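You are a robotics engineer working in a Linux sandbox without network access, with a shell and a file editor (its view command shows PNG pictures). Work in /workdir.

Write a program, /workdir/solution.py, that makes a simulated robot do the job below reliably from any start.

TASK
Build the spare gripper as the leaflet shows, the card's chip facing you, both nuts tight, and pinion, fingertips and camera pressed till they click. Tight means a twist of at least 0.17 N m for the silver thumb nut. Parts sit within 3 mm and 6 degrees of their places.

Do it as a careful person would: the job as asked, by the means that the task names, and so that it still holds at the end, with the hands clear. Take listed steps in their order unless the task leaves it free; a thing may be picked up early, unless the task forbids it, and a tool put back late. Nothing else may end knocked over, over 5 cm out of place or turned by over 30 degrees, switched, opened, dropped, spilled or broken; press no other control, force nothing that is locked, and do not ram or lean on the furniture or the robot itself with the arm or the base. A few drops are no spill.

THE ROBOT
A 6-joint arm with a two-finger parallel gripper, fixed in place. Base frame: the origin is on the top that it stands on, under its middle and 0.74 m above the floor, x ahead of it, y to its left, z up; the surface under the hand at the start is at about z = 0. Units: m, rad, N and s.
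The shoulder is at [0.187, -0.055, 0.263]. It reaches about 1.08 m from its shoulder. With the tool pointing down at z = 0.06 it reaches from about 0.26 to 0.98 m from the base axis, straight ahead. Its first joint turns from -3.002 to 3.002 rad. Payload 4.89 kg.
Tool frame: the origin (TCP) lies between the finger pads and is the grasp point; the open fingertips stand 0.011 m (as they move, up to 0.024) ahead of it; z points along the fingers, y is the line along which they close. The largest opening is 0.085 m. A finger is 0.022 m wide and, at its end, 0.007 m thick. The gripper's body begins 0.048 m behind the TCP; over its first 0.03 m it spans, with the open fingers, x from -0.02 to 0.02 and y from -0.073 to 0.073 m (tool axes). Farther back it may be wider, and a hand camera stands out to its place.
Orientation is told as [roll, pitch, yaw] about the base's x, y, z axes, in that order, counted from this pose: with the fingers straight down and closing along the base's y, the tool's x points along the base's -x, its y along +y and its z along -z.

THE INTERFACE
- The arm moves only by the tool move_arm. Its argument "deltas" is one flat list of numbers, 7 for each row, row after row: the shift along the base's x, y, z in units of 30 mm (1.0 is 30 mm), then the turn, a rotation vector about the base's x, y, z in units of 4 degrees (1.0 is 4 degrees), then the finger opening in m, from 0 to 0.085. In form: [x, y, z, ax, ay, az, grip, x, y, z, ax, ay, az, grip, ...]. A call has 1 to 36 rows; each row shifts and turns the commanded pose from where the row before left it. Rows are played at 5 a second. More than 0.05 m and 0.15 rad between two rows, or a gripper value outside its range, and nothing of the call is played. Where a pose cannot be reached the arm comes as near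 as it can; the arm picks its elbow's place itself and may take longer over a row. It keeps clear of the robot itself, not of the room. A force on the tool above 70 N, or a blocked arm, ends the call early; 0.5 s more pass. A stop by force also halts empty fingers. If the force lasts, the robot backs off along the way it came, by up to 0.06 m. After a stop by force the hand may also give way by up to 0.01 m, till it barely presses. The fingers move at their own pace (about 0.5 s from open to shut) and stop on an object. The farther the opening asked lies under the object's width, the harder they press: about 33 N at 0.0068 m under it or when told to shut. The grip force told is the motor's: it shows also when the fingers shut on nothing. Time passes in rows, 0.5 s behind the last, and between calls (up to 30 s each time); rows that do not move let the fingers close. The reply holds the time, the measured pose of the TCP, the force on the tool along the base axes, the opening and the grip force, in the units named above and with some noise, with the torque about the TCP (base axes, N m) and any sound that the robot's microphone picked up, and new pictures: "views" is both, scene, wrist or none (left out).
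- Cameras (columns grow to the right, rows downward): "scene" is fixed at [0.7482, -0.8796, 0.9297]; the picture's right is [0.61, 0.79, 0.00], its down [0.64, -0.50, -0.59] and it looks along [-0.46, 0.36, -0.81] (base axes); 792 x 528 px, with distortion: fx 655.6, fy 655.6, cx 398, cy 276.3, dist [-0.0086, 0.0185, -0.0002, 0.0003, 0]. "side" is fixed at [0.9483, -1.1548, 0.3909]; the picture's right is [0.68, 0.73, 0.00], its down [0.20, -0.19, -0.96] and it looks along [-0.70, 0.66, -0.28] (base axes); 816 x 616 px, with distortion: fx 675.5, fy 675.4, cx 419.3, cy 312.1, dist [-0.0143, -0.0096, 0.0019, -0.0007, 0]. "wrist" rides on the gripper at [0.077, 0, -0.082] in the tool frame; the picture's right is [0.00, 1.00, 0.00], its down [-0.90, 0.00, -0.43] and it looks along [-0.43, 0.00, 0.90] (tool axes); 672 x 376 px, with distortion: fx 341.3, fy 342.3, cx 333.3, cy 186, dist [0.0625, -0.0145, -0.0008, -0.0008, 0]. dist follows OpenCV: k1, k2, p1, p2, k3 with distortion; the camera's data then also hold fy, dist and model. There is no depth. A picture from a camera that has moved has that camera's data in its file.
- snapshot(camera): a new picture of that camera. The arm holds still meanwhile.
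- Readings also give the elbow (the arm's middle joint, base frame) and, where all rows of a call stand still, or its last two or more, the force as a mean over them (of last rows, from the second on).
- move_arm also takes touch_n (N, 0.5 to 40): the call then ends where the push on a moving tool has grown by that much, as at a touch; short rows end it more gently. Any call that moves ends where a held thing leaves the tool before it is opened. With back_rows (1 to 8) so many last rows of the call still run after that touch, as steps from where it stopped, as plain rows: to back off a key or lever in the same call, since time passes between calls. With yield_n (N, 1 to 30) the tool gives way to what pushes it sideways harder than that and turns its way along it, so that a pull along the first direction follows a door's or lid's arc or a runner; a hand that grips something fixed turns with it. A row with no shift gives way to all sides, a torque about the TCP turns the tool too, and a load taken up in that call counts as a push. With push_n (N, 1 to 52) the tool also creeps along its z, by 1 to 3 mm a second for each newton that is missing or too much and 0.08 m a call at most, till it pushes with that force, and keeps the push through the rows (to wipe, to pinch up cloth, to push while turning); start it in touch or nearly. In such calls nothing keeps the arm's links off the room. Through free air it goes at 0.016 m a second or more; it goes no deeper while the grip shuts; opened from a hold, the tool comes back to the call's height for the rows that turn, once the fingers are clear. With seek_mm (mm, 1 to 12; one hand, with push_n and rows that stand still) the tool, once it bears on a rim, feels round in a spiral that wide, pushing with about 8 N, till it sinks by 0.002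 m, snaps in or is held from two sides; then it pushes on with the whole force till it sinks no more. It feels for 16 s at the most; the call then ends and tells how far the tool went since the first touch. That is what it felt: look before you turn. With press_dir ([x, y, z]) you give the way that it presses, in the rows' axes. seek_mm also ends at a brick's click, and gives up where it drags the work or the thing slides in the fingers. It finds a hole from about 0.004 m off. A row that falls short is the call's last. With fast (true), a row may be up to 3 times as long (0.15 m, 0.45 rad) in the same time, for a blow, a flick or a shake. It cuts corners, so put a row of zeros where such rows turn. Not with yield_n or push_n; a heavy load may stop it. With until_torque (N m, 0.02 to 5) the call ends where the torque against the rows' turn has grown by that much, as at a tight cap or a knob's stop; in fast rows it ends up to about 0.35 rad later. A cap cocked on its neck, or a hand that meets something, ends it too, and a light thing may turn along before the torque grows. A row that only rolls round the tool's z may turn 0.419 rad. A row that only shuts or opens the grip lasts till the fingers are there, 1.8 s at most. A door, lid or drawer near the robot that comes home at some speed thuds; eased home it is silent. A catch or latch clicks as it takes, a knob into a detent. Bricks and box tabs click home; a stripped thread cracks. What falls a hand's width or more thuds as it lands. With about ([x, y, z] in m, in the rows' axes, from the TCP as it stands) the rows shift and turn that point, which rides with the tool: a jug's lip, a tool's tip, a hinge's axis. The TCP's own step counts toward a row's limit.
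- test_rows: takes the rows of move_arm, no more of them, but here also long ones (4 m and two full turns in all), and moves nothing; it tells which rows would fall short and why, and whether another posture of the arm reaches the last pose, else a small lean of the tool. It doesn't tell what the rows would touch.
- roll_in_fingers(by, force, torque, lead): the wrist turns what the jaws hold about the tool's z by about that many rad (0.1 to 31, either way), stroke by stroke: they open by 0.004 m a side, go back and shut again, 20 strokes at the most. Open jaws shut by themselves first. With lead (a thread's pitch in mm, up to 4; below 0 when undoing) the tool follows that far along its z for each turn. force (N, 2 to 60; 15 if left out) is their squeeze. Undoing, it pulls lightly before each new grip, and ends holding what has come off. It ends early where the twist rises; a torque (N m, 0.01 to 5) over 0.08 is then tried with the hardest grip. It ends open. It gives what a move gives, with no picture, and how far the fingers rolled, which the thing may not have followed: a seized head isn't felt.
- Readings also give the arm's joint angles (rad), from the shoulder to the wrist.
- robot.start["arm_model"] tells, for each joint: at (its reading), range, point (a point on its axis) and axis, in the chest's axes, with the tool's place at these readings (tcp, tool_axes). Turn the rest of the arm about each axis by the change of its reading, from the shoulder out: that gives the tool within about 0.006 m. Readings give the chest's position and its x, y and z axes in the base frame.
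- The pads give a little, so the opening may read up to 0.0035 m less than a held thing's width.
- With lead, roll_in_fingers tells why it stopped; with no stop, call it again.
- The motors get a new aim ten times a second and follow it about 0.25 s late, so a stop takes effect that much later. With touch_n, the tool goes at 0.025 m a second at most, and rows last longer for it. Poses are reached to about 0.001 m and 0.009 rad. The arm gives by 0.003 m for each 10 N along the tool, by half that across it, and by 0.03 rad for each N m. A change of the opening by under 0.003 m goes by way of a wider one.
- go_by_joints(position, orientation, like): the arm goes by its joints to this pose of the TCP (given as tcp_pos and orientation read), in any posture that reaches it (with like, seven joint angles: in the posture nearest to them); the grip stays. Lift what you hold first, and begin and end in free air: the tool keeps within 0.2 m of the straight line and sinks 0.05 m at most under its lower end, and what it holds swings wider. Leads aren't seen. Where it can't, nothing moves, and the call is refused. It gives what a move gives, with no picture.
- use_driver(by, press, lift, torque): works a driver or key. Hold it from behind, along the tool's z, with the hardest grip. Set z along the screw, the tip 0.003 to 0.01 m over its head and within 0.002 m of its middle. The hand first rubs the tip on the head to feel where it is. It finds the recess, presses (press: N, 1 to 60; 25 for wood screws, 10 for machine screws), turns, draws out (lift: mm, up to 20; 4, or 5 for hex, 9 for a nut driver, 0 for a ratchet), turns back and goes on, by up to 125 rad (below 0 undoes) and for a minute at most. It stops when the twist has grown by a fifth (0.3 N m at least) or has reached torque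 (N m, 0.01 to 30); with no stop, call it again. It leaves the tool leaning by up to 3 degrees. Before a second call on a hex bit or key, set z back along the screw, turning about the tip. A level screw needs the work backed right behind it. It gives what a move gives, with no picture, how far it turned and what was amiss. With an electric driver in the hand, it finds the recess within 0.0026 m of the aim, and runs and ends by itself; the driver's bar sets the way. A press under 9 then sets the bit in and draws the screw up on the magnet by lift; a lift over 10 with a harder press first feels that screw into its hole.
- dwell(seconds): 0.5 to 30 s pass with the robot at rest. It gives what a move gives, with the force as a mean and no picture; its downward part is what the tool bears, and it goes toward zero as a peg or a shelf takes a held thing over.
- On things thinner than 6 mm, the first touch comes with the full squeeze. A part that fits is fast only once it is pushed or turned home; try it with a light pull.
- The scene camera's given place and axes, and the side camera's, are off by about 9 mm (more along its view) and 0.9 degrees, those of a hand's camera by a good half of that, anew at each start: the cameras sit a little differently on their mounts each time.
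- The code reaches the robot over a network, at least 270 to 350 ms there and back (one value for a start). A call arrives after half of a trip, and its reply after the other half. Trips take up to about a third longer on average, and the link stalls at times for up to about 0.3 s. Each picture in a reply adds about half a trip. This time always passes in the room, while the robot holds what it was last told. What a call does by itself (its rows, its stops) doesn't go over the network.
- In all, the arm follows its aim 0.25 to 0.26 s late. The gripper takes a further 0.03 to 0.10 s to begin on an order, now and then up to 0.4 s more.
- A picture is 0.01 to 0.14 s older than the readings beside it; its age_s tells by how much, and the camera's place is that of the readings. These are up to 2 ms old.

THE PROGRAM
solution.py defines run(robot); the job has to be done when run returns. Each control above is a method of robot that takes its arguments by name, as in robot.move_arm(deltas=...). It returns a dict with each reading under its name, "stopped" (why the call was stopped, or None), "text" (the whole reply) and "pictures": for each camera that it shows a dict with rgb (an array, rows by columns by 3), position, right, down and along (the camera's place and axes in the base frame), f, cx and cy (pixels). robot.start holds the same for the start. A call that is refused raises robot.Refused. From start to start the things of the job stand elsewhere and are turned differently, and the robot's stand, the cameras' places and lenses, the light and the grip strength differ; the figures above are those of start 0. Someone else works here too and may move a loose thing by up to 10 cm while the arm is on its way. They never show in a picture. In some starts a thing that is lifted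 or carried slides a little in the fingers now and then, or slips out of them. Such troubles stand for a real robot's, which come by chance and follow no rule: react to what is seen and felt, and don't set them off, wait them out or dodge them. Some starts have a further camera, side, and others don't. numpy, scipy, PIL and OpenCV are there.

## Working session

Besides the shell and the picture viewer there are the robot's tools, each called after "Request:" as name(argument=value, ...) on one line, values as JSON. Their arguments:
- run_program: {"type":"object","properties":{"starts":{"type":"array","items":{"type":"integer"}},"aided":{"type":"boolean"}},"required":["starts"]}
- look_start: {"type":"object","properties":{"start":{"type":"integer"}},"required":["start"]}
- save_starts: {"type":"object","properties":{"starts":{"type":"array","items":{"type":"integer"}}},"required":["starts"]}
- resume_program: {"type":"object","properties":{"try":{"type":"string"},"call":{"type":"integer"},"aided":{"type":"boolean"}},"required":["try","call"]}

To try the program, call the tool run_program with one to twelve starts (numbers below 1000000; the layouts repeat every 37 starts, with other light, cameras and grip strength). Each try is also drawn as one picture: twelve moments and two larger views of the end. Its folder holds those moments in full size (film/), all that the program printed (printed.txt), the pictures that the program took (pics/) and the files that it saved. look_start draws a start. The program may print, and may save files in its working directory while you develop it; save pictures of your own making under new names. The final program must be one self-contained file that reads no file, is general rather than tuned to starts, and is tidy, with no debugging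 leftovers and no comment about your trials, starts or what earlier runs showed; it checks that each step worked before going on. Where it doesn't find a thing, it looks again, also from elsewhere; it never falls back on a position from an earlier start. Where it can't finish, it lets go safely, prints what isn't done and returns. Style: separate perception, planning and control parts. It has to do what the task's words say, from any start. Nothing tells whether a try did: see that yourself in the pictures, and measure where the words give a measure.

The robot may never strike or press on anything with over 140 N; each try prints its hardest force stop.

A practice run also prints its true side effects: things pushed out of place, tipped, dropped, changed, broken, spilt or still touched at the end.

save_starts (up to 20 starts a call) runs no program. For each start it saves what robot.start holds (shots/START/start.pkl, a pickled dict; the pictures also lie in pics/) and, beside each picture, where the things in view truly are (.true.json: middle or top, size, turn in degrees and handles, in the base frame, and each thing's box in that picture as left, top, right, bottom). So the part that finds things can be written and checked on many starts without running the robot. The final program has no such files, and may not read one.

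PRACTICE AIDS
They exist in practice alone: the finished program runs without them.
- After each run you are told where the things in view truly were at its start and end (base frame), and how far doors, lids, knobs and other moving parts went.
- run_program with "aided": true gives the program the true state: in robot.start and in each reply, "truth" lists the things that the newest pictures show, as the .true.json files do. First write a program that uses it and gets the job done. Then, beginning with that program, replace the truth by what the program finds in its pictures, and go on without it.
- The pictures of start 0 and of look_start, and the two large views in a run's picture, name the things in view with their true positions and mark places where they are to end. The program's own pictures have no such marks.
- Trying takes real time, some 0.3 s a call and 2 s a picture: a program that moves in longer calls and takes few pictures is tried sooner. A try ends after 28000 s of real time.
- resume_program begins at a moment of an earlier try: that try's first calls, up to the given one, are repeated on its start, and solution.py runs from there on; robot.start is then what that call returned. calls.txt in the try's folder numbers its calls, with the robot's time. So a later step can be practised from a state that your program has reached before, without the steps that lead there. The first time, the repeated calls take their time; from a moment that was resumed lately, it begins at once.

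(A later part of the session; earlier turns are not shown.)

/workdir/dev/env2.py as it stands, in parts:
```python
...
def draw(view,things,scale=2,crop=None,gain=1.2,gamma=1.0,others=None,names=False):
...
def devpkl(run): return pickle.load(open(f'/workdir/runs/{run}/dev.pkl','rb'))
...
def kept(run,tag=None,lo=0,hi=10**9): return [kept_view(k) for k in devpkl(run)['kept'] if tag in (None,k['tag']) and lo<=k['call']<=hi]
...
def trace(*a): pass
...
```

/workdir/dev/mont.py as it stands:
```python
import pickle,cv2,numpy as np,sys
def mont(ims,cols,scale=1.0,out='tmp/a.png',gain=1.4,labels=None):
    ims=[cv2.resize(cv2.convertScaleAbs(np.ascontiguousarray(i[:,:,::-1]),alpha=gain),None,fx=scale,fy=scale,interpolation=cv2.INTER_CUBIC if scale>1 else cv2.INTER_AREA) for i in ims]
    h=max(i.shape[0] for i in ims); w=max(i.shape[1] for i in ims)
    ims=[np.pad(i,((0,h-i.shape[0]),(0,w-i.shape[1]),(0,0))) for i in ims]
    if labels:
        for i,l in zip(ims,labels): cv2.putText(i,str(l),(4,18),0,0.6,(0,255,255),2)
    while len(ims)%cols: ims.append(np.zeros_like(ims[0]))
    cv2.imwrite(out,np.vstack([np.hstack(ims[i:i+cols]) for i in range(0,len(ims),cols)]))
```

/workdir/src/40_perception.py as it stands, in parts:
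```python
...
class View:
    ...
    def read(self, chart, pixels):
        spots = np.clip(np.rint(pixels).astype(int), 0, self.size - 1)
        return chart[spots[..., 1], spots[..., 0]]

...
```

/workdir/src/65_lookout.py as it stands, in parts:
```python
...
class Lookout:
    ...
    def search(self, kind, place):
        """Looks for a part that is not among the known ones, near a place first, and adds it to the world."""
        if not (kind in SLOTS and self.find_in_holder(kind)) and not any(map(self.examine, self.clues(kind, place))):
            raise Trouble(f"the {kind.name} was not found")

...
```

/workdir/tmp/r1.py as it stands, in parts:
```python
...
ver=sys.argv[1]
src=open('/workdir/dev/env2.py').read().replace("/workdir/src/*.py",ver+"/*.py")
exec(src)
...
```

View /workdir/runs/035_start81/film.png

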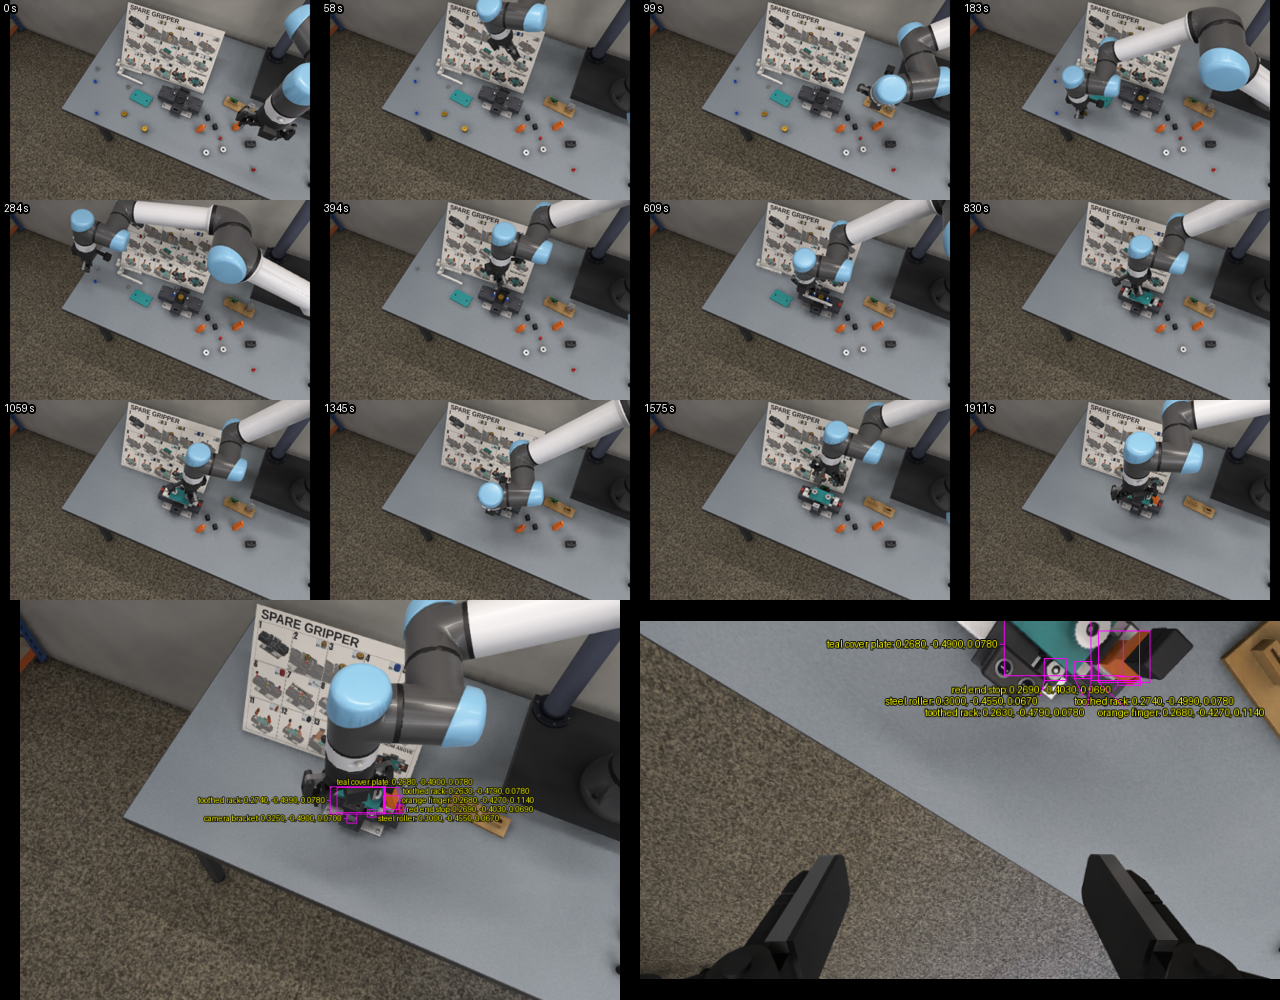

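```bash
cd /workdir && awk '$1>=293 && $1<=437' runs/035_start81/trace.txt | cut -c1-150; for r in 031 032 033 034 035; do for d in runs/${r}_start*; do echo -n "$(basename $d) "; python3 dev/steps.py $(basename $d) | grep -E '^[0-9]+ bracket' | head -1 | cut -c1-100; done; done; cat dev/env2.py | head -60
```

```text
 293 right nut pick [394.9 -243.7 8.4] w 23.90 yaw -59.88 lean 0.00 1.10 0.50
 294   sight [-0.22 0.25 0.00] 0.71
 295   sight [0.29 -0.10 -0.00] 0.85
 297   sight [0.14 0.02 -0.00] 0.84
 298   closed 25.20 [-0.21 0.09 -0.28]
 300   put goal [-0.00 0.00 1.0] yaw -90.04 lean 0.11 0.49
 305   touch -0.30 [-0.60 -0.10 0.50] False
 306   push -0.30 [-2.0 4.9 7.7] False
 315      > fingers rolled: 18.151 strokes: 7
 315   screw [0.02 0.16 2.8] [-0.06 0.01 0.11] None
 316      > fingers rolled: 18.85 strokes: 7
 316   screw [0.02 0.06 2.4] [-0.10 -0.05 -0.09] None
 317      > fingers rolled: 1.868 strokes: 3 stopped: the twist at the wrist rose to the torque asked for
 317   screw [0.52 -0.84 3.0] [-0.07 -0.19 -0.13] the twist at the wrist rose to the torque asked for
 318      > fingers rolled: -0.035 strokes: 2 stopped: the twist at the wrist rose to the torque asked for
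 319      > fingers rolled: 0.035 strokes: 2 stopped: the twist at the wrist rose to the torque asked for
 319   screw [0.52 -0.64 3.3] [0.04 -0.03 0.15] the twist at the wrist rose to the torque asked for
 320      > fingers rolled: -3.142 strokes: 4
 321      > fingers rolled: 2.95 strokes: 4 stopped: the twist at the wrist rose to the torque asked for
 321   screw [0.92 -0.74 3.3] [-0.29 0.01 0.11] the twist at the wrist rose to the torque asked for
 322      > fingers rolled: -3.142 strokes: 4
 323      > fingers rolled: 2.461 strokes: 3 stopped: the twist at the wrist rose to the torque asked for
 323   screw [1.0 -0.74 2.8] [0.01 0.35 -0.11] the twist at the wrist rose to the torque asked for
 324   placed [0.57 -0.24 0.93] 0.71 1 True
 325 bracket pick [180.5 -197.3 44.3] w 27.50 yaw -6.47 lean 21.08 0.80 0.48
 327   sight [-0.70 0.23 0.01] 0.78
 328   sight [-0.53 0.07 0.02] 0.68
 331   sight [0.78 0.01 -0.05] 0.67
 332   closed 27.40 [-0.11 0.02 0.27]
 335   put goal [-0.00 0.00 1.0] yaw -0.04 lean 20.94 0.47
 339   touch 17.71 [0.50 -0.70 1.4] False
 340   push 17.52 [-0.50 1.1 6.9] False
 341      > the tool went since the first touch: [0.0006, 0.002, -0.0012]
 341   seek 16.25 [-0.43 0.21 7.4] False None
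 342   by sight 20.33 0.47 0.50
 349   put goal [-0.00 0.00 1.0] yaw -0.04 lean 20.94 0.47
 356   touch 16.72 [-0.50 0.20 0.50] False
 357   push 16.52 [-0.52 1.3 6.9] False
 358      > the tool went since the first touch: [0.0078, 0.0011, -0.0457] stopped in row 5: it sank and bears again, or is held from two sides; the c
 358   seek -29.36 [-0.03 0.25 4.5] False stopped in row 5: it sank and bears again, or is held from two sides; the commanded pose is now the measured
 359   by sight 8.12 0.42 0.65
 362   put goal [-0.00 0.00 1.0] yaw -0.04 lean 20.94 0.47
 367   SUSPECT bracket False
 374   touch 16.21 [-0.50 0.20 0.80] False
 375   push 15.91 [-1.2 0.34 7.2] False
 376      > the tool went since the first touch: [0.0012, -0.002, -0.0179] stopped in row 5: it sank and bears again, or is held from two sides; the c
 376   seek -1.63 [-0.34 0.06 6.8] False stopped in row 5: it sank and bears again, or is held from two sides; the commanded pose is now the measured 
 377   by sight 18.33 0.36 0.49
 383   SUSPECT bracket True
 383   SLID [0.41 -0.00 -0.31] [-5.8 0.00 0.00] 0.79
 384   put goal [-0.00 0.00 1.0] yaw -0.04 lean 26.75 0.48
 391   touch 16.48 [0.80 -0.20 0.30] False
 392   push 16.39 [-0.72 1.8 7.2] False
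 393      > the tool went since the first touch: [0.0009, -0.0024, -0.0004]
 393   seek 15.77 [-0.27 0.17 7.7] False None
 394   by sight 3.10 0.48 0.48
 398   put goal [-0.00 0.00 1.0] yaw -0.04 lean 26.75 0.48
 401   touch 15.68 [-0.60 -0.30 0.30] False
 402   push 15.59 [-0.49 1.5 6.6] False
 403      > the tool went since the first touch: [0.004, 0.0002, -0.0181] stopped in row 5: it sank and bears again, or is held from two sides; the co
 403   seek -2.34 [-0.51 0.23 6.0] False stopped in row 5: it sank and bears again, or is held from two sides; the commanded pose is now the measured 
 406   placed [-0.37 -0.17 -1.5] 0.84 1 False
 407 card pick [173.3 -272.1 30.9] w 35.80 yaw -6.40 lean 10.63 1.00 0.46
 408   sight [0.63 -0.17 -0.02] 0.35
 409   sight [0.43 -0.00 0.02] 0.54
 415   sight [-0.07 0.11 -0.02] 0.88
 416   closed 36.00 [0.07 -0.05 0.34]
 419   put goal [0.00 -0.00 1.0] yaw -0.04 lean 9.32 0.34
 426   touch 14.98 [0.20 0.90 0.90] False
 427   push 14.79 [-0.30 1.7 7.0] False
 428      > the tool went since the first touch: [0.0015, -0.0013, -0.015] stopped in row 5: it sank and bears again, or is held from two sides; the c
 428   seek 0.10 [-0.83 -0.59 5.9] False stopped in row 5: it sank and bears again, or is held from two sides; the commanded pose is now the measured 
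 431   placed [0.16 0.17 2.9] 0.88 1 False
 437   placed [0.53 0.10 0.19] 0.53 3 False
031_start52 328 bracket w28 y19 l40 s.85.93.93 >y0 t17.9 p17.8
031_start55 366 bracket w28 y5 l29 s.78.78.78 >y0 t16.6 p-0.3 P0.5/.81
031_start57 385 bracket w17 y-97 l1 s.85.87.85 >y-90 t16.0 p-0.3 P0.0/.91
031_start59 337 bracket w28 y15 l29 s.78.77.74 >y0 t-0.5 p-0.7 P-0.9/.83
031_start60 330 bracket w17 y-90 l10 s.81.81.88 >y-90 t-0.1 p-0.2 P2.3/.76 P-0.3/.74x3
031_start63 312 bracket w17 y-104 l2 s.82.84.83 >y-90 t-0.4 p-0.4 P0.1/.80
032_start69 310 bracket w17 y-69 l1 s.87.86.85 >y-90 t16.0 p-0.2 P-0.1/.88
032_start70 330 bracket w28 y-13 l11 s.73.74.77
032_start71 435 bracket w17 y-91 l1 s.82.85.82 >y-90 t-0.1 p-0.2 P-1.1/.87
032_start72 351 bracket w28 y-10 l12 s.78.74.72 >y0 t16.9 p-0.2 P1.5/.75
032_start73 320 bracket w17 y-96 l1 s.81.83.86 >y-90 t0.1 p-0.1 P0.8/.81
032_start74 341 bracket w17 y-86 l2 s.83.82.85 >y-90 t-0.0 p-0.1 P0.4/.75
033_start49 312 bracket w28 y-22 l4 s.84.84.83 >y0 t16.4 p16.1
033_start50 339 bracket w17 y-110 l1 s.88.87.86 >y-90 t-0.2 p-0.3 P-0.2/.85
033_start53 319 bracket w28 y-2 l22 s.78.81.75 >y0
033_start56 376 bracket w28 y-6 l20 s.75.81.70
033_start58 334 bracket w17 y-103 l1 s.77.81.80 >y-90 t16.5 p-0.1 P1.0/.86
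033_start61 302 bracket w17 y-87 l10 s.82.79.85 >y-90 t-0.1 p-0.1 P0.9/.80
034_start62 380 bracket w17 y-81 l2 s.80.79.75 >y-90 t-0.0 p-0.1 P0.1/.69
034_start64 340 bracket w17 y-95 l0 s.85.85.86 >y-90 t-0.4 p-0.4 P-0.1/.84
034_start65 325 bracket w28 y-18 l11 s.73.73.79 >y-0 t17.3 p-0.3 P0.3/.63
034_start67 342 bracket w28 y-3 l10 s.77.76.76 >y-0 t16.6 p-0.0 P-0.3/.70
034_start68 334 bracket w17 y-91 l1 s.82.79.75 >y-90 t-0.2 p-0.2 P1.8/.72
034_start77 401 bracket w17 y-85 l10 s.83.84.80 >y-90 t17.7 p17.4
035_start62 330 bracket w17 y-81 l2 s.77.77.78 >y-90 t-0.1 p-0.1 P0.7/.74
035_start78 333 bracket w17 y-76 l10 s.78.78.87 >y-90 t16.1 p-0.8 P1.8/.83
035_start80 303 bracket w17 y-123 l0 s.76.83.83 >y-90 t0.1 p-0.0 P0.9/.77
035_start81 325 bracket w28 y-6 l21 s.78.68.67 >y-0 t17.7 p17.5
035_start83 306 bracket w17 y-96 l2 s.74.80.82 >y-90 t17.1 p-0.5 P0.2/.79
035_start85 328 bracket w17 y-98 l10 s.79.82.84 >y-90 t16.9 p-0.4 P0.8/.75
import sys,pickle,json,glob,time; sys.path.insert(0,'/workdir/dev')
for f in sorted(glob.glob('/workdir/src/*.py')): exec(compile(open(f).read(),f,'exec'))
from mont import mont
np.set_printoptions(precision=1,suppress=True,linewidth=170)
def tool_of(read):
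    T=np.eye(4); T[:3,:3]=Rotation.from_euler('xyz',read['orientation']).as_matrix()@FINGERS_DOWN[:3,:3]; T[:3,3]=read['tcp_pos']; return T
def load(path):
    out=[]
    for d in pickle.load(open(path,'rb')):
        r=d['read']; v=View(d['pictures']['wrist'],[Thing(jaws_at(round(r['opening']*1000)),tool_of(r))]); v.tag=d['tag']; out.append(v)
    return out
def draw(view,things,scale=2,crop=None,gain=1.2,gamma=1.0,others=None,names=False):
    im=(255*(np.clip(view.image,0,255)/255.)**gamma).astype(np.uint8)
    im=cv2.resize(cv2.convertScaleAbs(im,alpha=gain),None,fx=scale,fy=scale,interpolation=cv2.INTER_CUBIC)
    al=[np.zeros((0,2))]
    for t in things:
        _,uv,n=visible_edges(view,t,things if others is None else others); al.append(uv)
        for p in uv: cv2.circle(im,tuple(((p+0.5)*scale*4-2).astype(int)),3,(255,0,255),-1,cv2.LINE_AA,2)
        if names and len(uv): cv2.putText(im,t.kind.name[:6],tuple((uv.max(0)*scale).astype(int)),0,0.5,(255,255,0),1)
    if crop:
        al=np.vstack(al)
        if len(al)==0: return im[:10,:10]
        lo=np.maximum((al.min(0)-crop)*scale,0).astype(int); hi=((al.max(0)+crop)*scale).astype(int); im=im[lo[1]:hi[1],lo[0]:hi[0]]
    return im
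NAMES={'gear motor':MOTOR,'teal cover plate':COVER,'blue spacer':SPACER,'steel roller':ROLLER,'red end stop':STOP,'toothed rack':RACK,'orange finger':FINGER,'green circuit card':CARD,'camera bracket':BRACKET,'brass pinion':PINION,'rubber fingertip':TIP}
def truth(s):
    return [Thing(NAMES[t['name']],upright(*t['centre'][:2],t['foot_top_z'][0],t['yaw']*DEG)) for t in json.load(open(f'/workdir/shots/{s}/pics/000_scene.true.json'))['things']]
KINDS={k.name:k for k in (HOUSING,HOLDER,MOTOR,PINION,SPACER,ROLLER,STOP,RACK,COVER,NUT,BRACKET,CARD,FINGER,TIP,CAMERA,LEAFLET,BASE_PLATE)}
def unstate(s):
    if s[0]=='thing': return Thing(KINDS[s[1]],np.array(s[2]))
    if s[0]=='array': return np.array(s[1])
    if s[0]=='dict': return {k:unstate(x) for k,x in s[1].items()}
    if s[0]=='list': return [unstate(x) for x in s[1]]
    return s[1]
def devpkl(run): return pickle.load(open(f'/workdir/runs/{run}/dev.pkl','rb'))
def kept_view(k):
    p=dict(k['picture'],rgb=cv2.imdecode(np.frombuffer(k['picture']['rgb'],np.uint8),1))
    r=[Thing(jaws_at(round(k['rider'][1]*1000)),k['rider'][0])] if k['rider'] else []
    v=View(p,r); v.camera=k['camera']; v.tag=k['tag']; v.call=k['call']
    v.things=[Thing(KINDS[t[0]],t[1]) for t in k['things']]; v.others=[Thing(KINDS[t[0]],t[1]) for t in k['others']]
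    return v
def kept(run,tag=None,lo=0,hi=10**9): return [kept_view(k) for k in devpkl(run)['kept'] if tag in (None,k['tag']) and lo<=k['call']<=hi]
def state(run,name):
    s=devpkl(run)['states'][name]; return {k:unstate(v) for k,v in s['builder'].items()},ArmModel(s['start'])

def world_at(run,name):
    s=devpkl(run)['states'][name]; return World(**{k.replace('scenery','leaflets'):unstate(v) for k,v in s['world'].items()}),ArmModel(s['start'])
def trace(*a): pass
def keep(*a): pass
```

```bash
cd /workdir && ls -la runs/035_start81/dev.pkl runs/03[1-3]*/dev.pkl 2>&1 | head -8; python3 - <<'E'
import glob,re
for f in sorted(glob.glob('/workdir/runs/03[1-5]_*/trace.txt')):
    out=[];cur=None
    for l in open(f):
        if 'nut pick' in l: cur=[]; out.append(cur)
        m=re.search(r'fingers rolled: (-?[\d.]+)',l)
        if m: cur.append(float(m.group(1)))
        m=re.search(r'screw \[(.*?)\]',l)
        if m: h=m.group(1).split()[2]; cur.append(h)
    print(f.split('/')[-2],[(round(sum(x for x in c if isinstance(x,float))/6.283,2),[x for x in c if isinstance(x,str)][-1]) for c in out if c])
E
for s in 032_start70 033_start53 033_start56 031_start52 033_start49; do python3 dev/steps.py $s | grep -A6 -E '^[0-9]+ bracket' | sed '/ card /,$d' | cut -c1-130; done
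```

```text
ls: cannot access 'runs/03[1-3]*/dev.pkl': No such file or directory
-rw-r--r-- 1 agent agent 61502973 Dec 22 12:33 runs/035_start81/dev.pkl
031_start52 [(6.0, '2.8'), (6.05, '-1.5')]
031_start55 [(11.23, '1.2'), (16.58, '-4.9')]
031_start57 [(6.71, '-1.6'), (17.99, '-1.3')]
031_start59 [(6.02, '-0.28'), (6.03, '0.92')]
031_start60 [(6.08, '2.6'), (6.06, '1.8')]
031_start63 [(6.13, '2.2'), (6.03, '1.7')]
032_start69 [(6.03, '-0.38'), (6.09, '-2.6')]
032_start70 [(6.02, '-0.28'), (6.02, '-0.48')]
032_start71 [(6.4, '-0.28'), (6.03, '1.0')]
032_start72 [(6.03, '-0.18'), (6.13, '0.62')]
032_start73 [(6.03, '1.2'), (6.03, '0.62')]
032_start74 [(11.43, '-1.7'), (6.36, '-2.7')]
033_start49 [(6.16, '-0.98'), (6.03, '0.32')]
033_start50 [(6.02, '0.62'), (6.08, '-0.78')]
033_start53 [(5.97, '-0.18'), (6.0, '1.0')]
033_start56 [(6.05, '0.72'), (6.0, '0.32')]
033_start58 [(6.08, '0.02'), (6.02, '-1.3')]
033_start61 [(6.0, '2.3'), (7.22, '-2.5')]
034_start62 [(6.0, '-2.0'), (6.05, '1.2')]
034_start64 [(6.03, '-0.18'), (6.0, '2.3')]
034_start65 [(6.08, '0.32'), (6.0, '1.6')]
034_start67 [(6.07, '1.1'), (6.05, '-0.48')]
034_start68 [(10.58, '-2.1'), (6.75, '-2.1')]
034_start77 [(6.05, '-1.1'), (6.14, '0.22')]
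035_start62 [(6.03, '1.5'), (6.03, '1.0')]
035_start78 [(6.8, '0.22'), (6.67, '-0.88')]
035_start80 [(6.0, '1.6'), (6.03, '-1.8')]
035_start81 [(6.07, '0.72'), (6.05, '2.8')]
035_start83 [(6.08, '2.4'), (6.0, '0.32')]
035_start85 [(6.03, '0.42'), (6.0, '-0.28')]
330 bracket w28 y-13 l11 s.73.74.77
   342 SUSPECT bracket True
   342 SLID [0.49 0.00 -0.16] [-2.2 0.00 0.00] 0.82
 >y0 t-0.0 p-0.1 P-0.9/.77
319 bracket w28 y-2 l22 s.78.81.75 >y0
   332 SUSPECT bracket False
   338 SUSPECT bracket False
 t17.2 p-0.2 P0.0/.76
376 bracket w28 y-6 l20 s.75.81.70
   387 SUSPECT bracket False
 >y0
   394 SUSPECT bracket False
 t17.9 p17.8
   399 > the tool went since the first touch: [-0.0029, 0.0019, -0.0177] stopped in row 5: it sank and bears again, or is held fro
 S-0.0 P-1.1/.81
328 bracket w28 y19 l40 s.85.93.93 >y0 t17.9 p17.8
   345 > the tool went since the first touch: [-0.0004, 0.001, -0.0176] stopped in row 5: it sank and bears again, or is held from
 S-0.5 P2.1/.82 P-0.5/.74x3
312 bracket w28 y-22 l4 s.84.84.83 >y0 t16.4 p16.1
   331 > the tool went since the first touch: [-0.0011, 0.0011, -0.0165] stopped in row 5: it sank and bears again, or is held fro
 S-0.4 P-0.1/.78
```

```bash
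cd /workdir && export OMP_NUM_THREADS=1 OPENBLAS_NUM_THREADS=1 && cat dev/mont.py | head -20; cat > tmp/b1.py <<'E'
exec(open('/workdir/dev/env2.py').read())
vs=kept('035_start81',None,326,406)
print([(v.tag,v.call) for v in vs])
ims=[]
for v in vs:
    if v.tag in('sight','hold','pressed'):
        im=draw(v,v.things,3,crop=25,gain=1.3,others=v.others)
        cv2.putText(im,f'{v.tag}{v.call}',(3,14),0,0.5,(255,255,0),1); ims.append(im)
mont(ims[:18],6)
d=devpkl('035_start81'); print([ (c,list(r.keys())) for c,r in d['replies'] if 'fingers rolled' in r['text']][:1])
E
timeout 300 python3 tmp/b1.py
```

```text
import pickle,cv2,numpy as np,sys
def mont(ims,cols,scale=1.0,out='tmp/a.png',gain=1.4,labels=None):
    ims=[cv2.resize(cv2.convertScaleAbs(np.ascontiguousarray(i[:,:,::-1]),alpha=gain),None,fx=scale,fy=scale,interpolation=cv2.INTER_CUBIC if scale>1 else cv2.INTER_AREA) for i in ims]
    h=max(i.shape[0] for i in ims); w=max(i.shape[1] for i in ims)
    ims=[np.pad(i,((0,h-i.shape[0]),(0,w-i.shape[1]),(0,0))) for i in ims]
    if labels:
        for i,l in zip(ims,labels): cv2.putText(i,str(l),(4,18),0,0.6,(0,255,255),2)
    while len(ims)%cols: ims.append(np.zeros_like(ims[0]))
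    cv2.imwrite(out,np.vstack([np.hstack(ims[i:i+cols]) for i in range(0,len(ims),cols)]))
[('sight', 327), ('sight', 328), ('sight', 331), ('hold', 334), ('hold', 336), ('hold', 337), ('pressed', 342), ('hold', 348), ('hold', 350), ('hold', 351), ('pressed', 359), ('hold', 361), ('hold', 363), ('load', 365), ('load', 366), ('load', 367), ('hold', 369), ('pressed', 377), ('hold', 379), ('load', 381), ('load', 382), ('load', 383), ('hold', 385), ('hold', 386), ('pressed', 394), ('hold', 397), ('hold', 399), ('hold', 400), ('placed', 406)]
[(283, ['stopped', 'text', 'time', 'tcp_pos', 'orientation', 'force', 'mean force', 'moment', 'opening', 'finger_force', 'joint angles', 'elbow', 'chest position', 'chest axes', 'fingers rolled', 'strokes'])]
```

```bash
cd /workdir && for s in 031_start55 031_start57 032_start74 034_start68; do echo "== $s"; awk '/nut pick/{p=1} /bracket pick/{p=0} p' runs/$s/trace.txt | grep -vE "sight|closed" | cut -c1-130; done
```

```text
== 031_start55
 258 left nut pick [477.3 -436.9 8.4] w 23.90 yaw -60.06 lean 0.00 1.10 0.50
 266   put goal [0.00 0.00 1.0] yaw -74.94 lean 0.11 0.50
 273   touch -0.30 [-0.20 -0.20 0.80] False
 274   push -0.40 [-2.3 0.30 7.0] False
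 284      > fingers rolled: 18.5 strokes: 7
 284   screw [-0.60 0.28 2.7] [0.22 -0.15 -0.11] None
 285      > fingers rolled: 18.85 strokes: 7
 285   screw [-0.70 0.08 -0.78] [0.09 -0.09 0.06] None
 286      > fingers rolled: 12.689 strokes: 6
 286   screw [1.6 -0.82 -2.0] [0.04 -0.37 0.05] None
 287      > fingers rolled: 15.882 strokes: 6
 287   screw [-0.50 0.18 -5.6] [-0.20 -0.16 0.07] None
 288   placed [0.38 -0.69 1.5] 0.73 1 False
 291      > fingers rolled: 4.66 strokes: 4 stopped: the twist at the wrist rose to the torque asked for
 291   screw [-0.10 -0.02 1.2] [-0.06 -0.06 0.02] the twist at the wrist rose to the torque asked for
 298   placed [0.18 -0.09 -0.24] 0.71 3 True
 299 right nut pick [403.7 -269.5 8.4] w 23.90 yaw -59.95 lean 0.00 1.10 0.50
 301 LOST [403.7 -269.3 8.4]
 314   examine thumb nut [452.7 -228.3 8.4] [0.00 0.00 1.0] 0.76 [[[452.6 -228.5 8.4] [0.00 0.00 1.0] 0.76]]
 315 right nut pick [452.6 -228.5 8.4] w 23.90 yaw -45.05 lean 0.00 1.10 0.50
 324   put goal [0.00 0.00 1.0] yaw -89.94 lean 0.11 0.50
 331   touch -0.30 [0.00 -0.20 0.50] False
 332   push -0.30 [-2.9 4.1 7.5] False
 340      > fingers rolled: 18.151 strokes: 7
 340   screw [-0.83 -0.02 1.4] [-0.14 -0.10 -0.02] None
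 341      > fingers rolled: 18.85 strokes: 7
 341   screw [-0.93 -0.12 -0.98] [-0.05 0.07 -0.01] None
 342      > fingers rolled: 11.153 strokes: 7
 342   screw [-0.53 -1.1 -2.3] [0.17 -0.07 0.16] None
 343      > fingers rolled: 7.697 strokes: 11
 343   screw [-0.23 -0.52 -5.5] [0.03 0.02 -0.17] None
 344   placed [-0.35 0.68 0.62] 0.82 1 False
 347      > fingers rolled: 14.696 strokes: 9
 347   screw [-0.93 -0.32 -2.6] [0.01 0.12 -0.06] None
 348      > fingers rolled: 16.93 strokes: 6
 348   screw [0.47 0.18 -5.1] [-0.09 -0.27 -0.21] None
 355   placed [0.28 0.12 -0.09] 0.72 3 False
 358      > fingers rolled: 16.703 strokes: 9 stopped: the twist at the wrist rose to the torque asked for
 358   screw [0.07 -0.42 -4.9] [0.00 -0.17 -0.24] the twist at the wrist rose to the torque asked for
 365   placed [0.08 0.13 -0.08] 0.70 3 True
== 031_start57
 285 left nut pick [433.0 -247.1 8.4] w 23.90 yaw -44.89 lean 0.00 1.10 0.50
 292   put goal [-0.00 -0.00 1.0] yaw -75.00 lean 0.11 0.50
 299   touch -0.30 [0.80 -0.80 1.0] False
 300   push -0.40 [-0.38 2.2 7.3] False
 310      > fingers rolled: 18.5 strokes: 7
 310   screw [0.51 -1.0 2.8] [-0.14 0.14 -0.13] None
 311      > fingers rolled: 18.85 strokes: 7
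 311   screw [0.51 -0.91 -0.68] [0.17 0.08 -0.06] None
 312      > fingers rolled: 4.835 strokes: 4 stopped: the twist at the wrist rose to the torque asked for
 312   screw [0.81 -0.61 -1.6] [-0.17 0.01 -0.08] the twist at the wrist rose to the torque asked for
 313   placed [0.17 0.44 1.2] 0.76 1 True
 314 right nut pick [392.1 -443.4 8.4] w 23.90 yaw -60.01 lean 0.00 1.10 0.50
 321   put goal [-0.00 -0.00 1.0] yaw -90.00 lean 0.11 0.50
 328   touch -0.10 [-0.10 -0.30 0.70] False
 329   push -0.20 [-0.37 2.1 7.8] False
 339      > fingers rolled: 18.151 strokes: 7
 339   screw [0.61 -1.1 2.2] [-0.05 -0.01 -0.09] None
 340      > fingers rolled: 18.85 strokes: 7
 340   screw [0.81 -1.3 -0.38] [-0.11 -0.02 -0.26] None
 341      > fingers rolled: 9.425 strokes: 8
 341   screw [1.1 -1.6 -2.3] [0.01 -0.11 0.14] None
 342      > fingers rolled: 5.219 strokes: 7
 342   screw [0.81 -1.1 -5.2] [-0.18 -0.02 -0.14] None
 343   placed [-0.41 0.33 1.0] 0.79 1 False
 346      > fingers rolled: 9.966 strokes: 9
 346   screw [-0.89 -2.1 -1.1] [0.53 0.19 -0.15] None
 347      > fingers rolled: 7.959 strokes: 7
 347   screw [0.61 -0.91 -2.5] [-0.12 0.14 0.02] None
 348      > fingers rolled: 7.226 strokes: 8
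 348   screw [1.4 -0.91 -5.8] [0.27 0.00 0.09] None
 355   placed [0.17 -0.21 0.36] 0.72 3 False
 362      > fingers rolled: 12.689 strokes: 9
 362   screw [0.51 -0.61 -2.1] [0.19 0.01 0.01] None
 363      > fingers rolled: 7.662 strokes: 8
 363   screw [0.41 -2.0 -6.0] [-0.15 -0.08 -0.02] None
 370   placed [0.13 0.02 -0.15] 0.71 3 False
 377      > fingers rolled: 15.9 strokes: 10 stopped: the twist at the wrist rose to the torque asked for
 377   screw [0.41 -1.0 -1.3] [-0.08 0.02 0.04] the twist at the wrist rose to the torque asked for
 384   placed [0.23 0.06 0.13] 0.72 3 True
== 032_start74
 268 left nut pick [431.2 -410.2 8.4] w 23.90 yaw -60.10 lean 0.00 1.10 0.50
 275   put goal [0.00 -0.00 1.0] yaw -74.98 lean 0.00 0.50
 282   touch -0.20 [-1.6 -0.50 -0.10] False
 283   push -0.70 [-0.55 2.0 6.8] False
 291      > fingers rolled: 18.5 strokes: 7
 291   screw [0.09 -0.40 2.2] [0.00 -0.08 -0.06] None
 292      > fingers rolled: 15.708 strokes: 6
 292   screw [-0.41 0.10 -0.58] [0.28 -0.03 0.18] None
 293      > fingers rolled: 9.477 strokes: 7
 293   screw [-0.01 -0.40 -1.8] [-0.05 0.17 -0.04] None
 294      > fingers rolled: 11.013 strokes: 9
 294   screw [-0.11 -0.30 -5.0] [0.08 0.18 0.09] None
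 295   placed [0.54 -0.08 1.6] 0.60 1 False
 302      > fingers rolled: 8.727 strokes: 8
 302   screw [-0.21 -0.10 -0.38] [-0.10 0.12 -0.04] None
 303      > fingers rolled: 8.325 strokes: 8
 303   screw [0.29 -0.30 -1.7] [0.13 0.00 -0.20] None
 304      > fingers rolled: 0.035 strokes: 2 stopped: the twist at the wrist rose to the torque asked for
 304   screw [0.39 -0.40 -1.7] [0.01 -0.24 0.01] the twist at the wrist rose to the torque asked for
 311   placed [-0.02 -0.10 0.22] 0.66 3 True
 312 right nut pick [450.7 -246.8 8.4] w 23.90 yaw -45.02 lean 0.00 1.10 0.50
 320   put goal [0.00 -0.00 1.0] yaw -74.98 lean 0.23 0.50
 327   touch -0.10 [-0.80 -1.0 -0.50] False
 328   push -0.50 [-0.88 1.8 7.3] False
 337      > fingers rolled: 18.5 strokes: 7
 337   screw [-0.29 -0.40 1.6] [-0.09 -0.26 0.25] None
 338      > fingers rolled: 15.708 strokes: 6
 338   screw [-0.49 0.40 -1.5] [0.10 -0.03 0.23] None
 339      > fingers rolled: 5.76 strokes: 6 stopped: the twist at the wrist rose to the torque asked for
 339   screw [-0.59 -0.30 -2.7] [-0.02 -0.11 -0.19] the twist at the wrist rose to the torque asked for
 340   placed [0.38 0.11 1.5] 0.69 1 True
== 034_start68
 275 left nut pick [428.9 -326.4 8.4] w 23.90 yaw -60.06 lean 0.00 1.10 0.50
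 282   put goal [-0.00 0.00 1.0] yaw -89.99 lean 0.11 0.50
 286   touch -0.20 [0.00 -0.10 0.30] False
 287   push -0.20 [-0.47 2.2 7.0] False
 299      > fingers rolled: 18.151 strokes: 7
 299   screw [0.06 0.23 3.4] [0.16 0.06 0.20] None
 300      > fingers rolled: 18.85 strokes: 7
 300   screw [-0.04 -0.27 -0.18] [-0.11 0.12 -0.02] None
 301      > fingers rolled: 9.442 strokes: 8
 301   screw [-0.44 0.33 -1.4] [-0.24 -0.02 -0.06] None
 302      > fingers rolled: 15.359 strokes: 6
 302   screw [-0.24 0.23 -1.8] [0.06 0.11 0.06] None
 303      > fingers rolled: 4.66 strokes: 4 stopped: the twist at the wrist rose to the torque asked for
 303   screw [0.06 0.63 -2.1] [-0.08 0.07 0.04] the twist at the wrist rose to the torque asked for
 304   placed [0.13 0.39 0.85] 0.75 1 True
 305 right nut pick [382.6 -253.2 8.4] w 23.90 yaw -60.02 lean 0.00 1.10 0.50
 312   put goal [-0.00 0.00 1.0] yaw -74.99 lean 0.06 0.50
 319   touch 0.00 [0.50 -0.20 0.80] False
 320   push -0.10 [-0.64 1.9 7.2] False
 330      > fingers rolled: 18.5 strokes: 7
 330   screw [-0.03 0.43 2.6] [0.18 -0.12 0.14] None
 331      > fingers rolled: 18.85 strokes: 7
 331   screw [-0.43 0.43 -1.6] [-0.16 -0.12 0.02] None
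 332      > fingers rolled: 5.061 strokes: 5 stopped: the twist at the wrist rose to the torque asked for
 332   screw [0.77 1.2 -2.1] [0.12 0.18 0.06] the twist at the wrist rose to the torque asked for
 333   placed [-0.19 -0.11 0.20] 0.82 1 True
```

View /workdir/tmp/a.png

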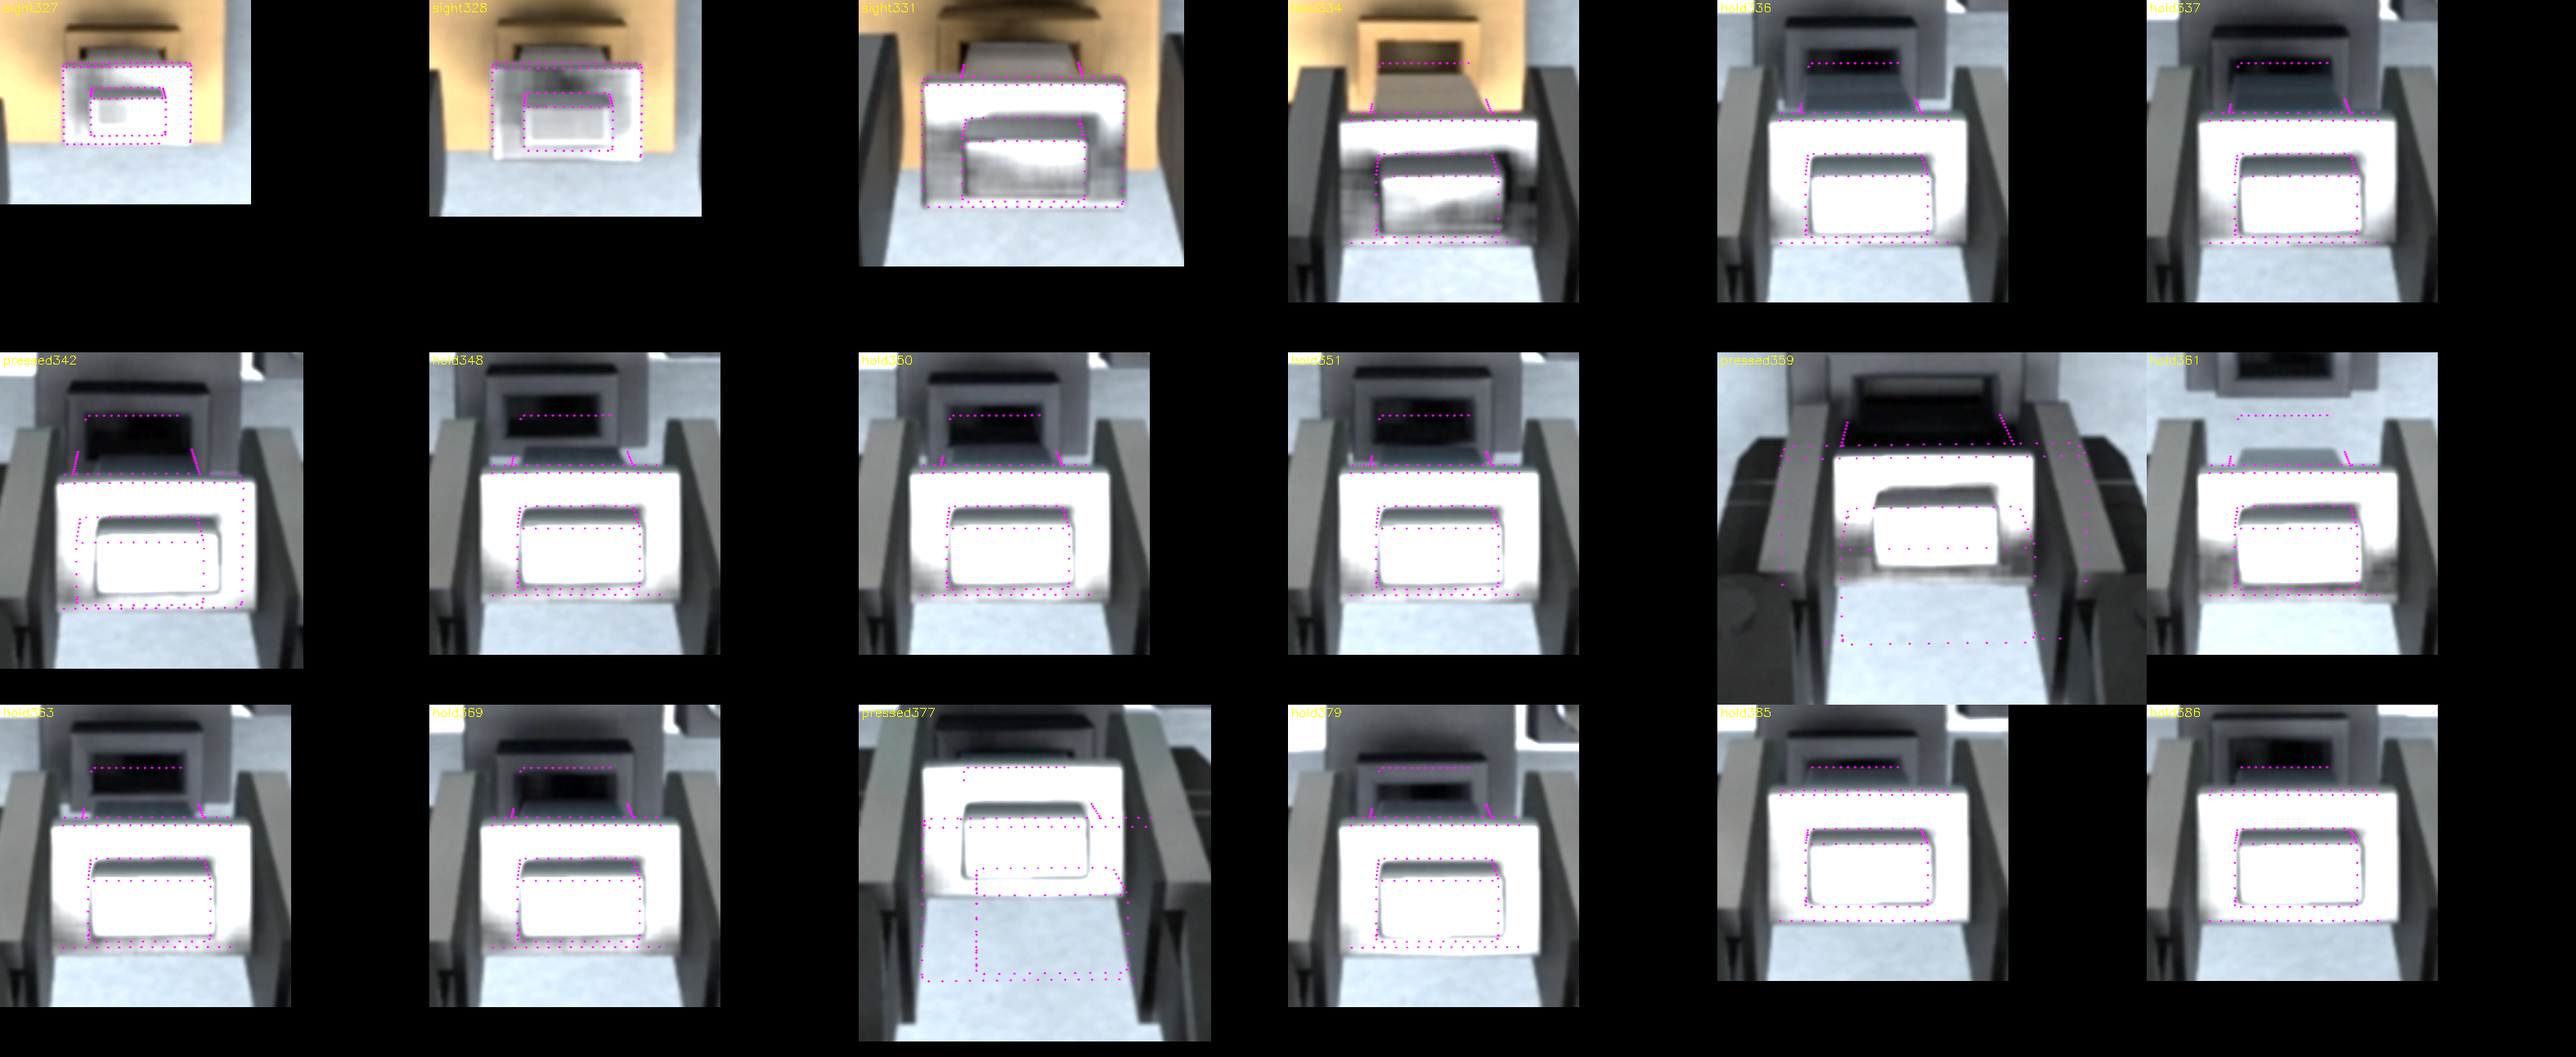

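```bash
cd /workdir && export OMP_NUM_THREADS=1 OPENBLAS_NUM_THREADS=1
cat > tmp/b2.py <<'E'
exec(open('/workdir/dev/env2.py').read())
for s in (62,78,80,81,83,85):
    d=devpkl(f'035_start{s}')
    print(s,'finger force max',max(r['finger_force'] for c,r in d['replies'] if 'finger_force' in r), [ (r['fingers rolled'],r['strokes'],r['moment'][2]) for c,r in d['replies'] if 'fingers rolled' in r][:4])
print([r['text'] for c,r in d['replies'] if 'fingers rolled' in r][2])
E
timeout 300 python3 tmp/b2.py; grep -n "def find_slid" -A22 src/40_perception.py | head -5; cat dev/ex_drag.py | head -40
```

```text
62 finger force max 32.5 [(21.642, 8, 0.0), (16.214, 8, -0.02), (18.5, 7, -0.01), (18.85, 7, 0.0)]
78 finger force max 24.6 [(18.5, 7, -0.02), (18.85, 7, 0.0), (5.376, 5, -0.02), (18.5, 7, 0.01)]
80 finger force max 40.4 [(18.151, 7, -0.02), (18.85, 7, 0.0), (0.716, 2, 0.0), (18.5, 7, 0.01)]
81 finger force max 30.8 [(18.151, 7, -0.02), (18.85, 7, -0.02), (1.117, 3, -0.01), (18.151, 7, -0.01)]
83 finger force max 29.6 [(18.5, 7, 0.02), (18.85, 7, -0.01), (0.82, 2, 0.0), (18.151, 7, -0.02)]
85 finger force max 35.7 [(18.5, 7, 0.01), (15.708, 6, -0.01), (3.648, 4, -0.04), (18.151, 7, -0.02)]
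time: 928.3
tcp_pos: [0.2696, -0.5199, 0.1146]
orientation: [0.004, -0.007, -0.743]
force: [0.0, -0.5, -0.2]
mean force: [0.08, 0.09, 0.12]
moment: [0.0, 0.0, -0.04]
opening: 0.0371
finger_force: 0.1
joint angles: [-1.431, 0.44, 0.0, 1.969, 2.41, 1.564, -0.688]
elbow: [0.0909, -0.179, 0.6491]
chest position: [-0.0, 0.0001, 0.263]
chest axes: [[1.0, 0.0, 0.0], [0.0, 1.0, 0.0], [0.0, 0.0, 1.0]]
fingers rolled: 3.648
strokes: 4
stopped: the twist at the wrist rose to the torque asked for
600:def find_slid(part, views, pivot):
601-    """A held part, if it has clearly slid or swung about the pivot between the pads. Else None.
602-
603-    All is in the tool's frame, where the part stands still from view to view while its background shifts.
604-    """
def experiment(b):
    arm,w=b.arm,b.world; b.lookout.survey(); checkpoint(b,'motor')
    for kind in (NUT,COVER,ROLLER,TIP,RACK,PINION):
        part=next(t for t in w.loose if t.kind is kind); b.tried=[]
        try: b.dislodge(part)
        except Trouble as e: trace('FAILED',e); continue
        v=b.lookout.look_at(b.missing,0.25,DOWNWARD)
        f=detect(kind,v,w.things,Zone(b.missing,0.06),1,kind.rests,least=0.4); w.loose+=f; b.missing=None
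        trace('  RESULT',kind.name,[((t.middle-part.middle)/MM,t.frame[2,:3]) for t in f])
```

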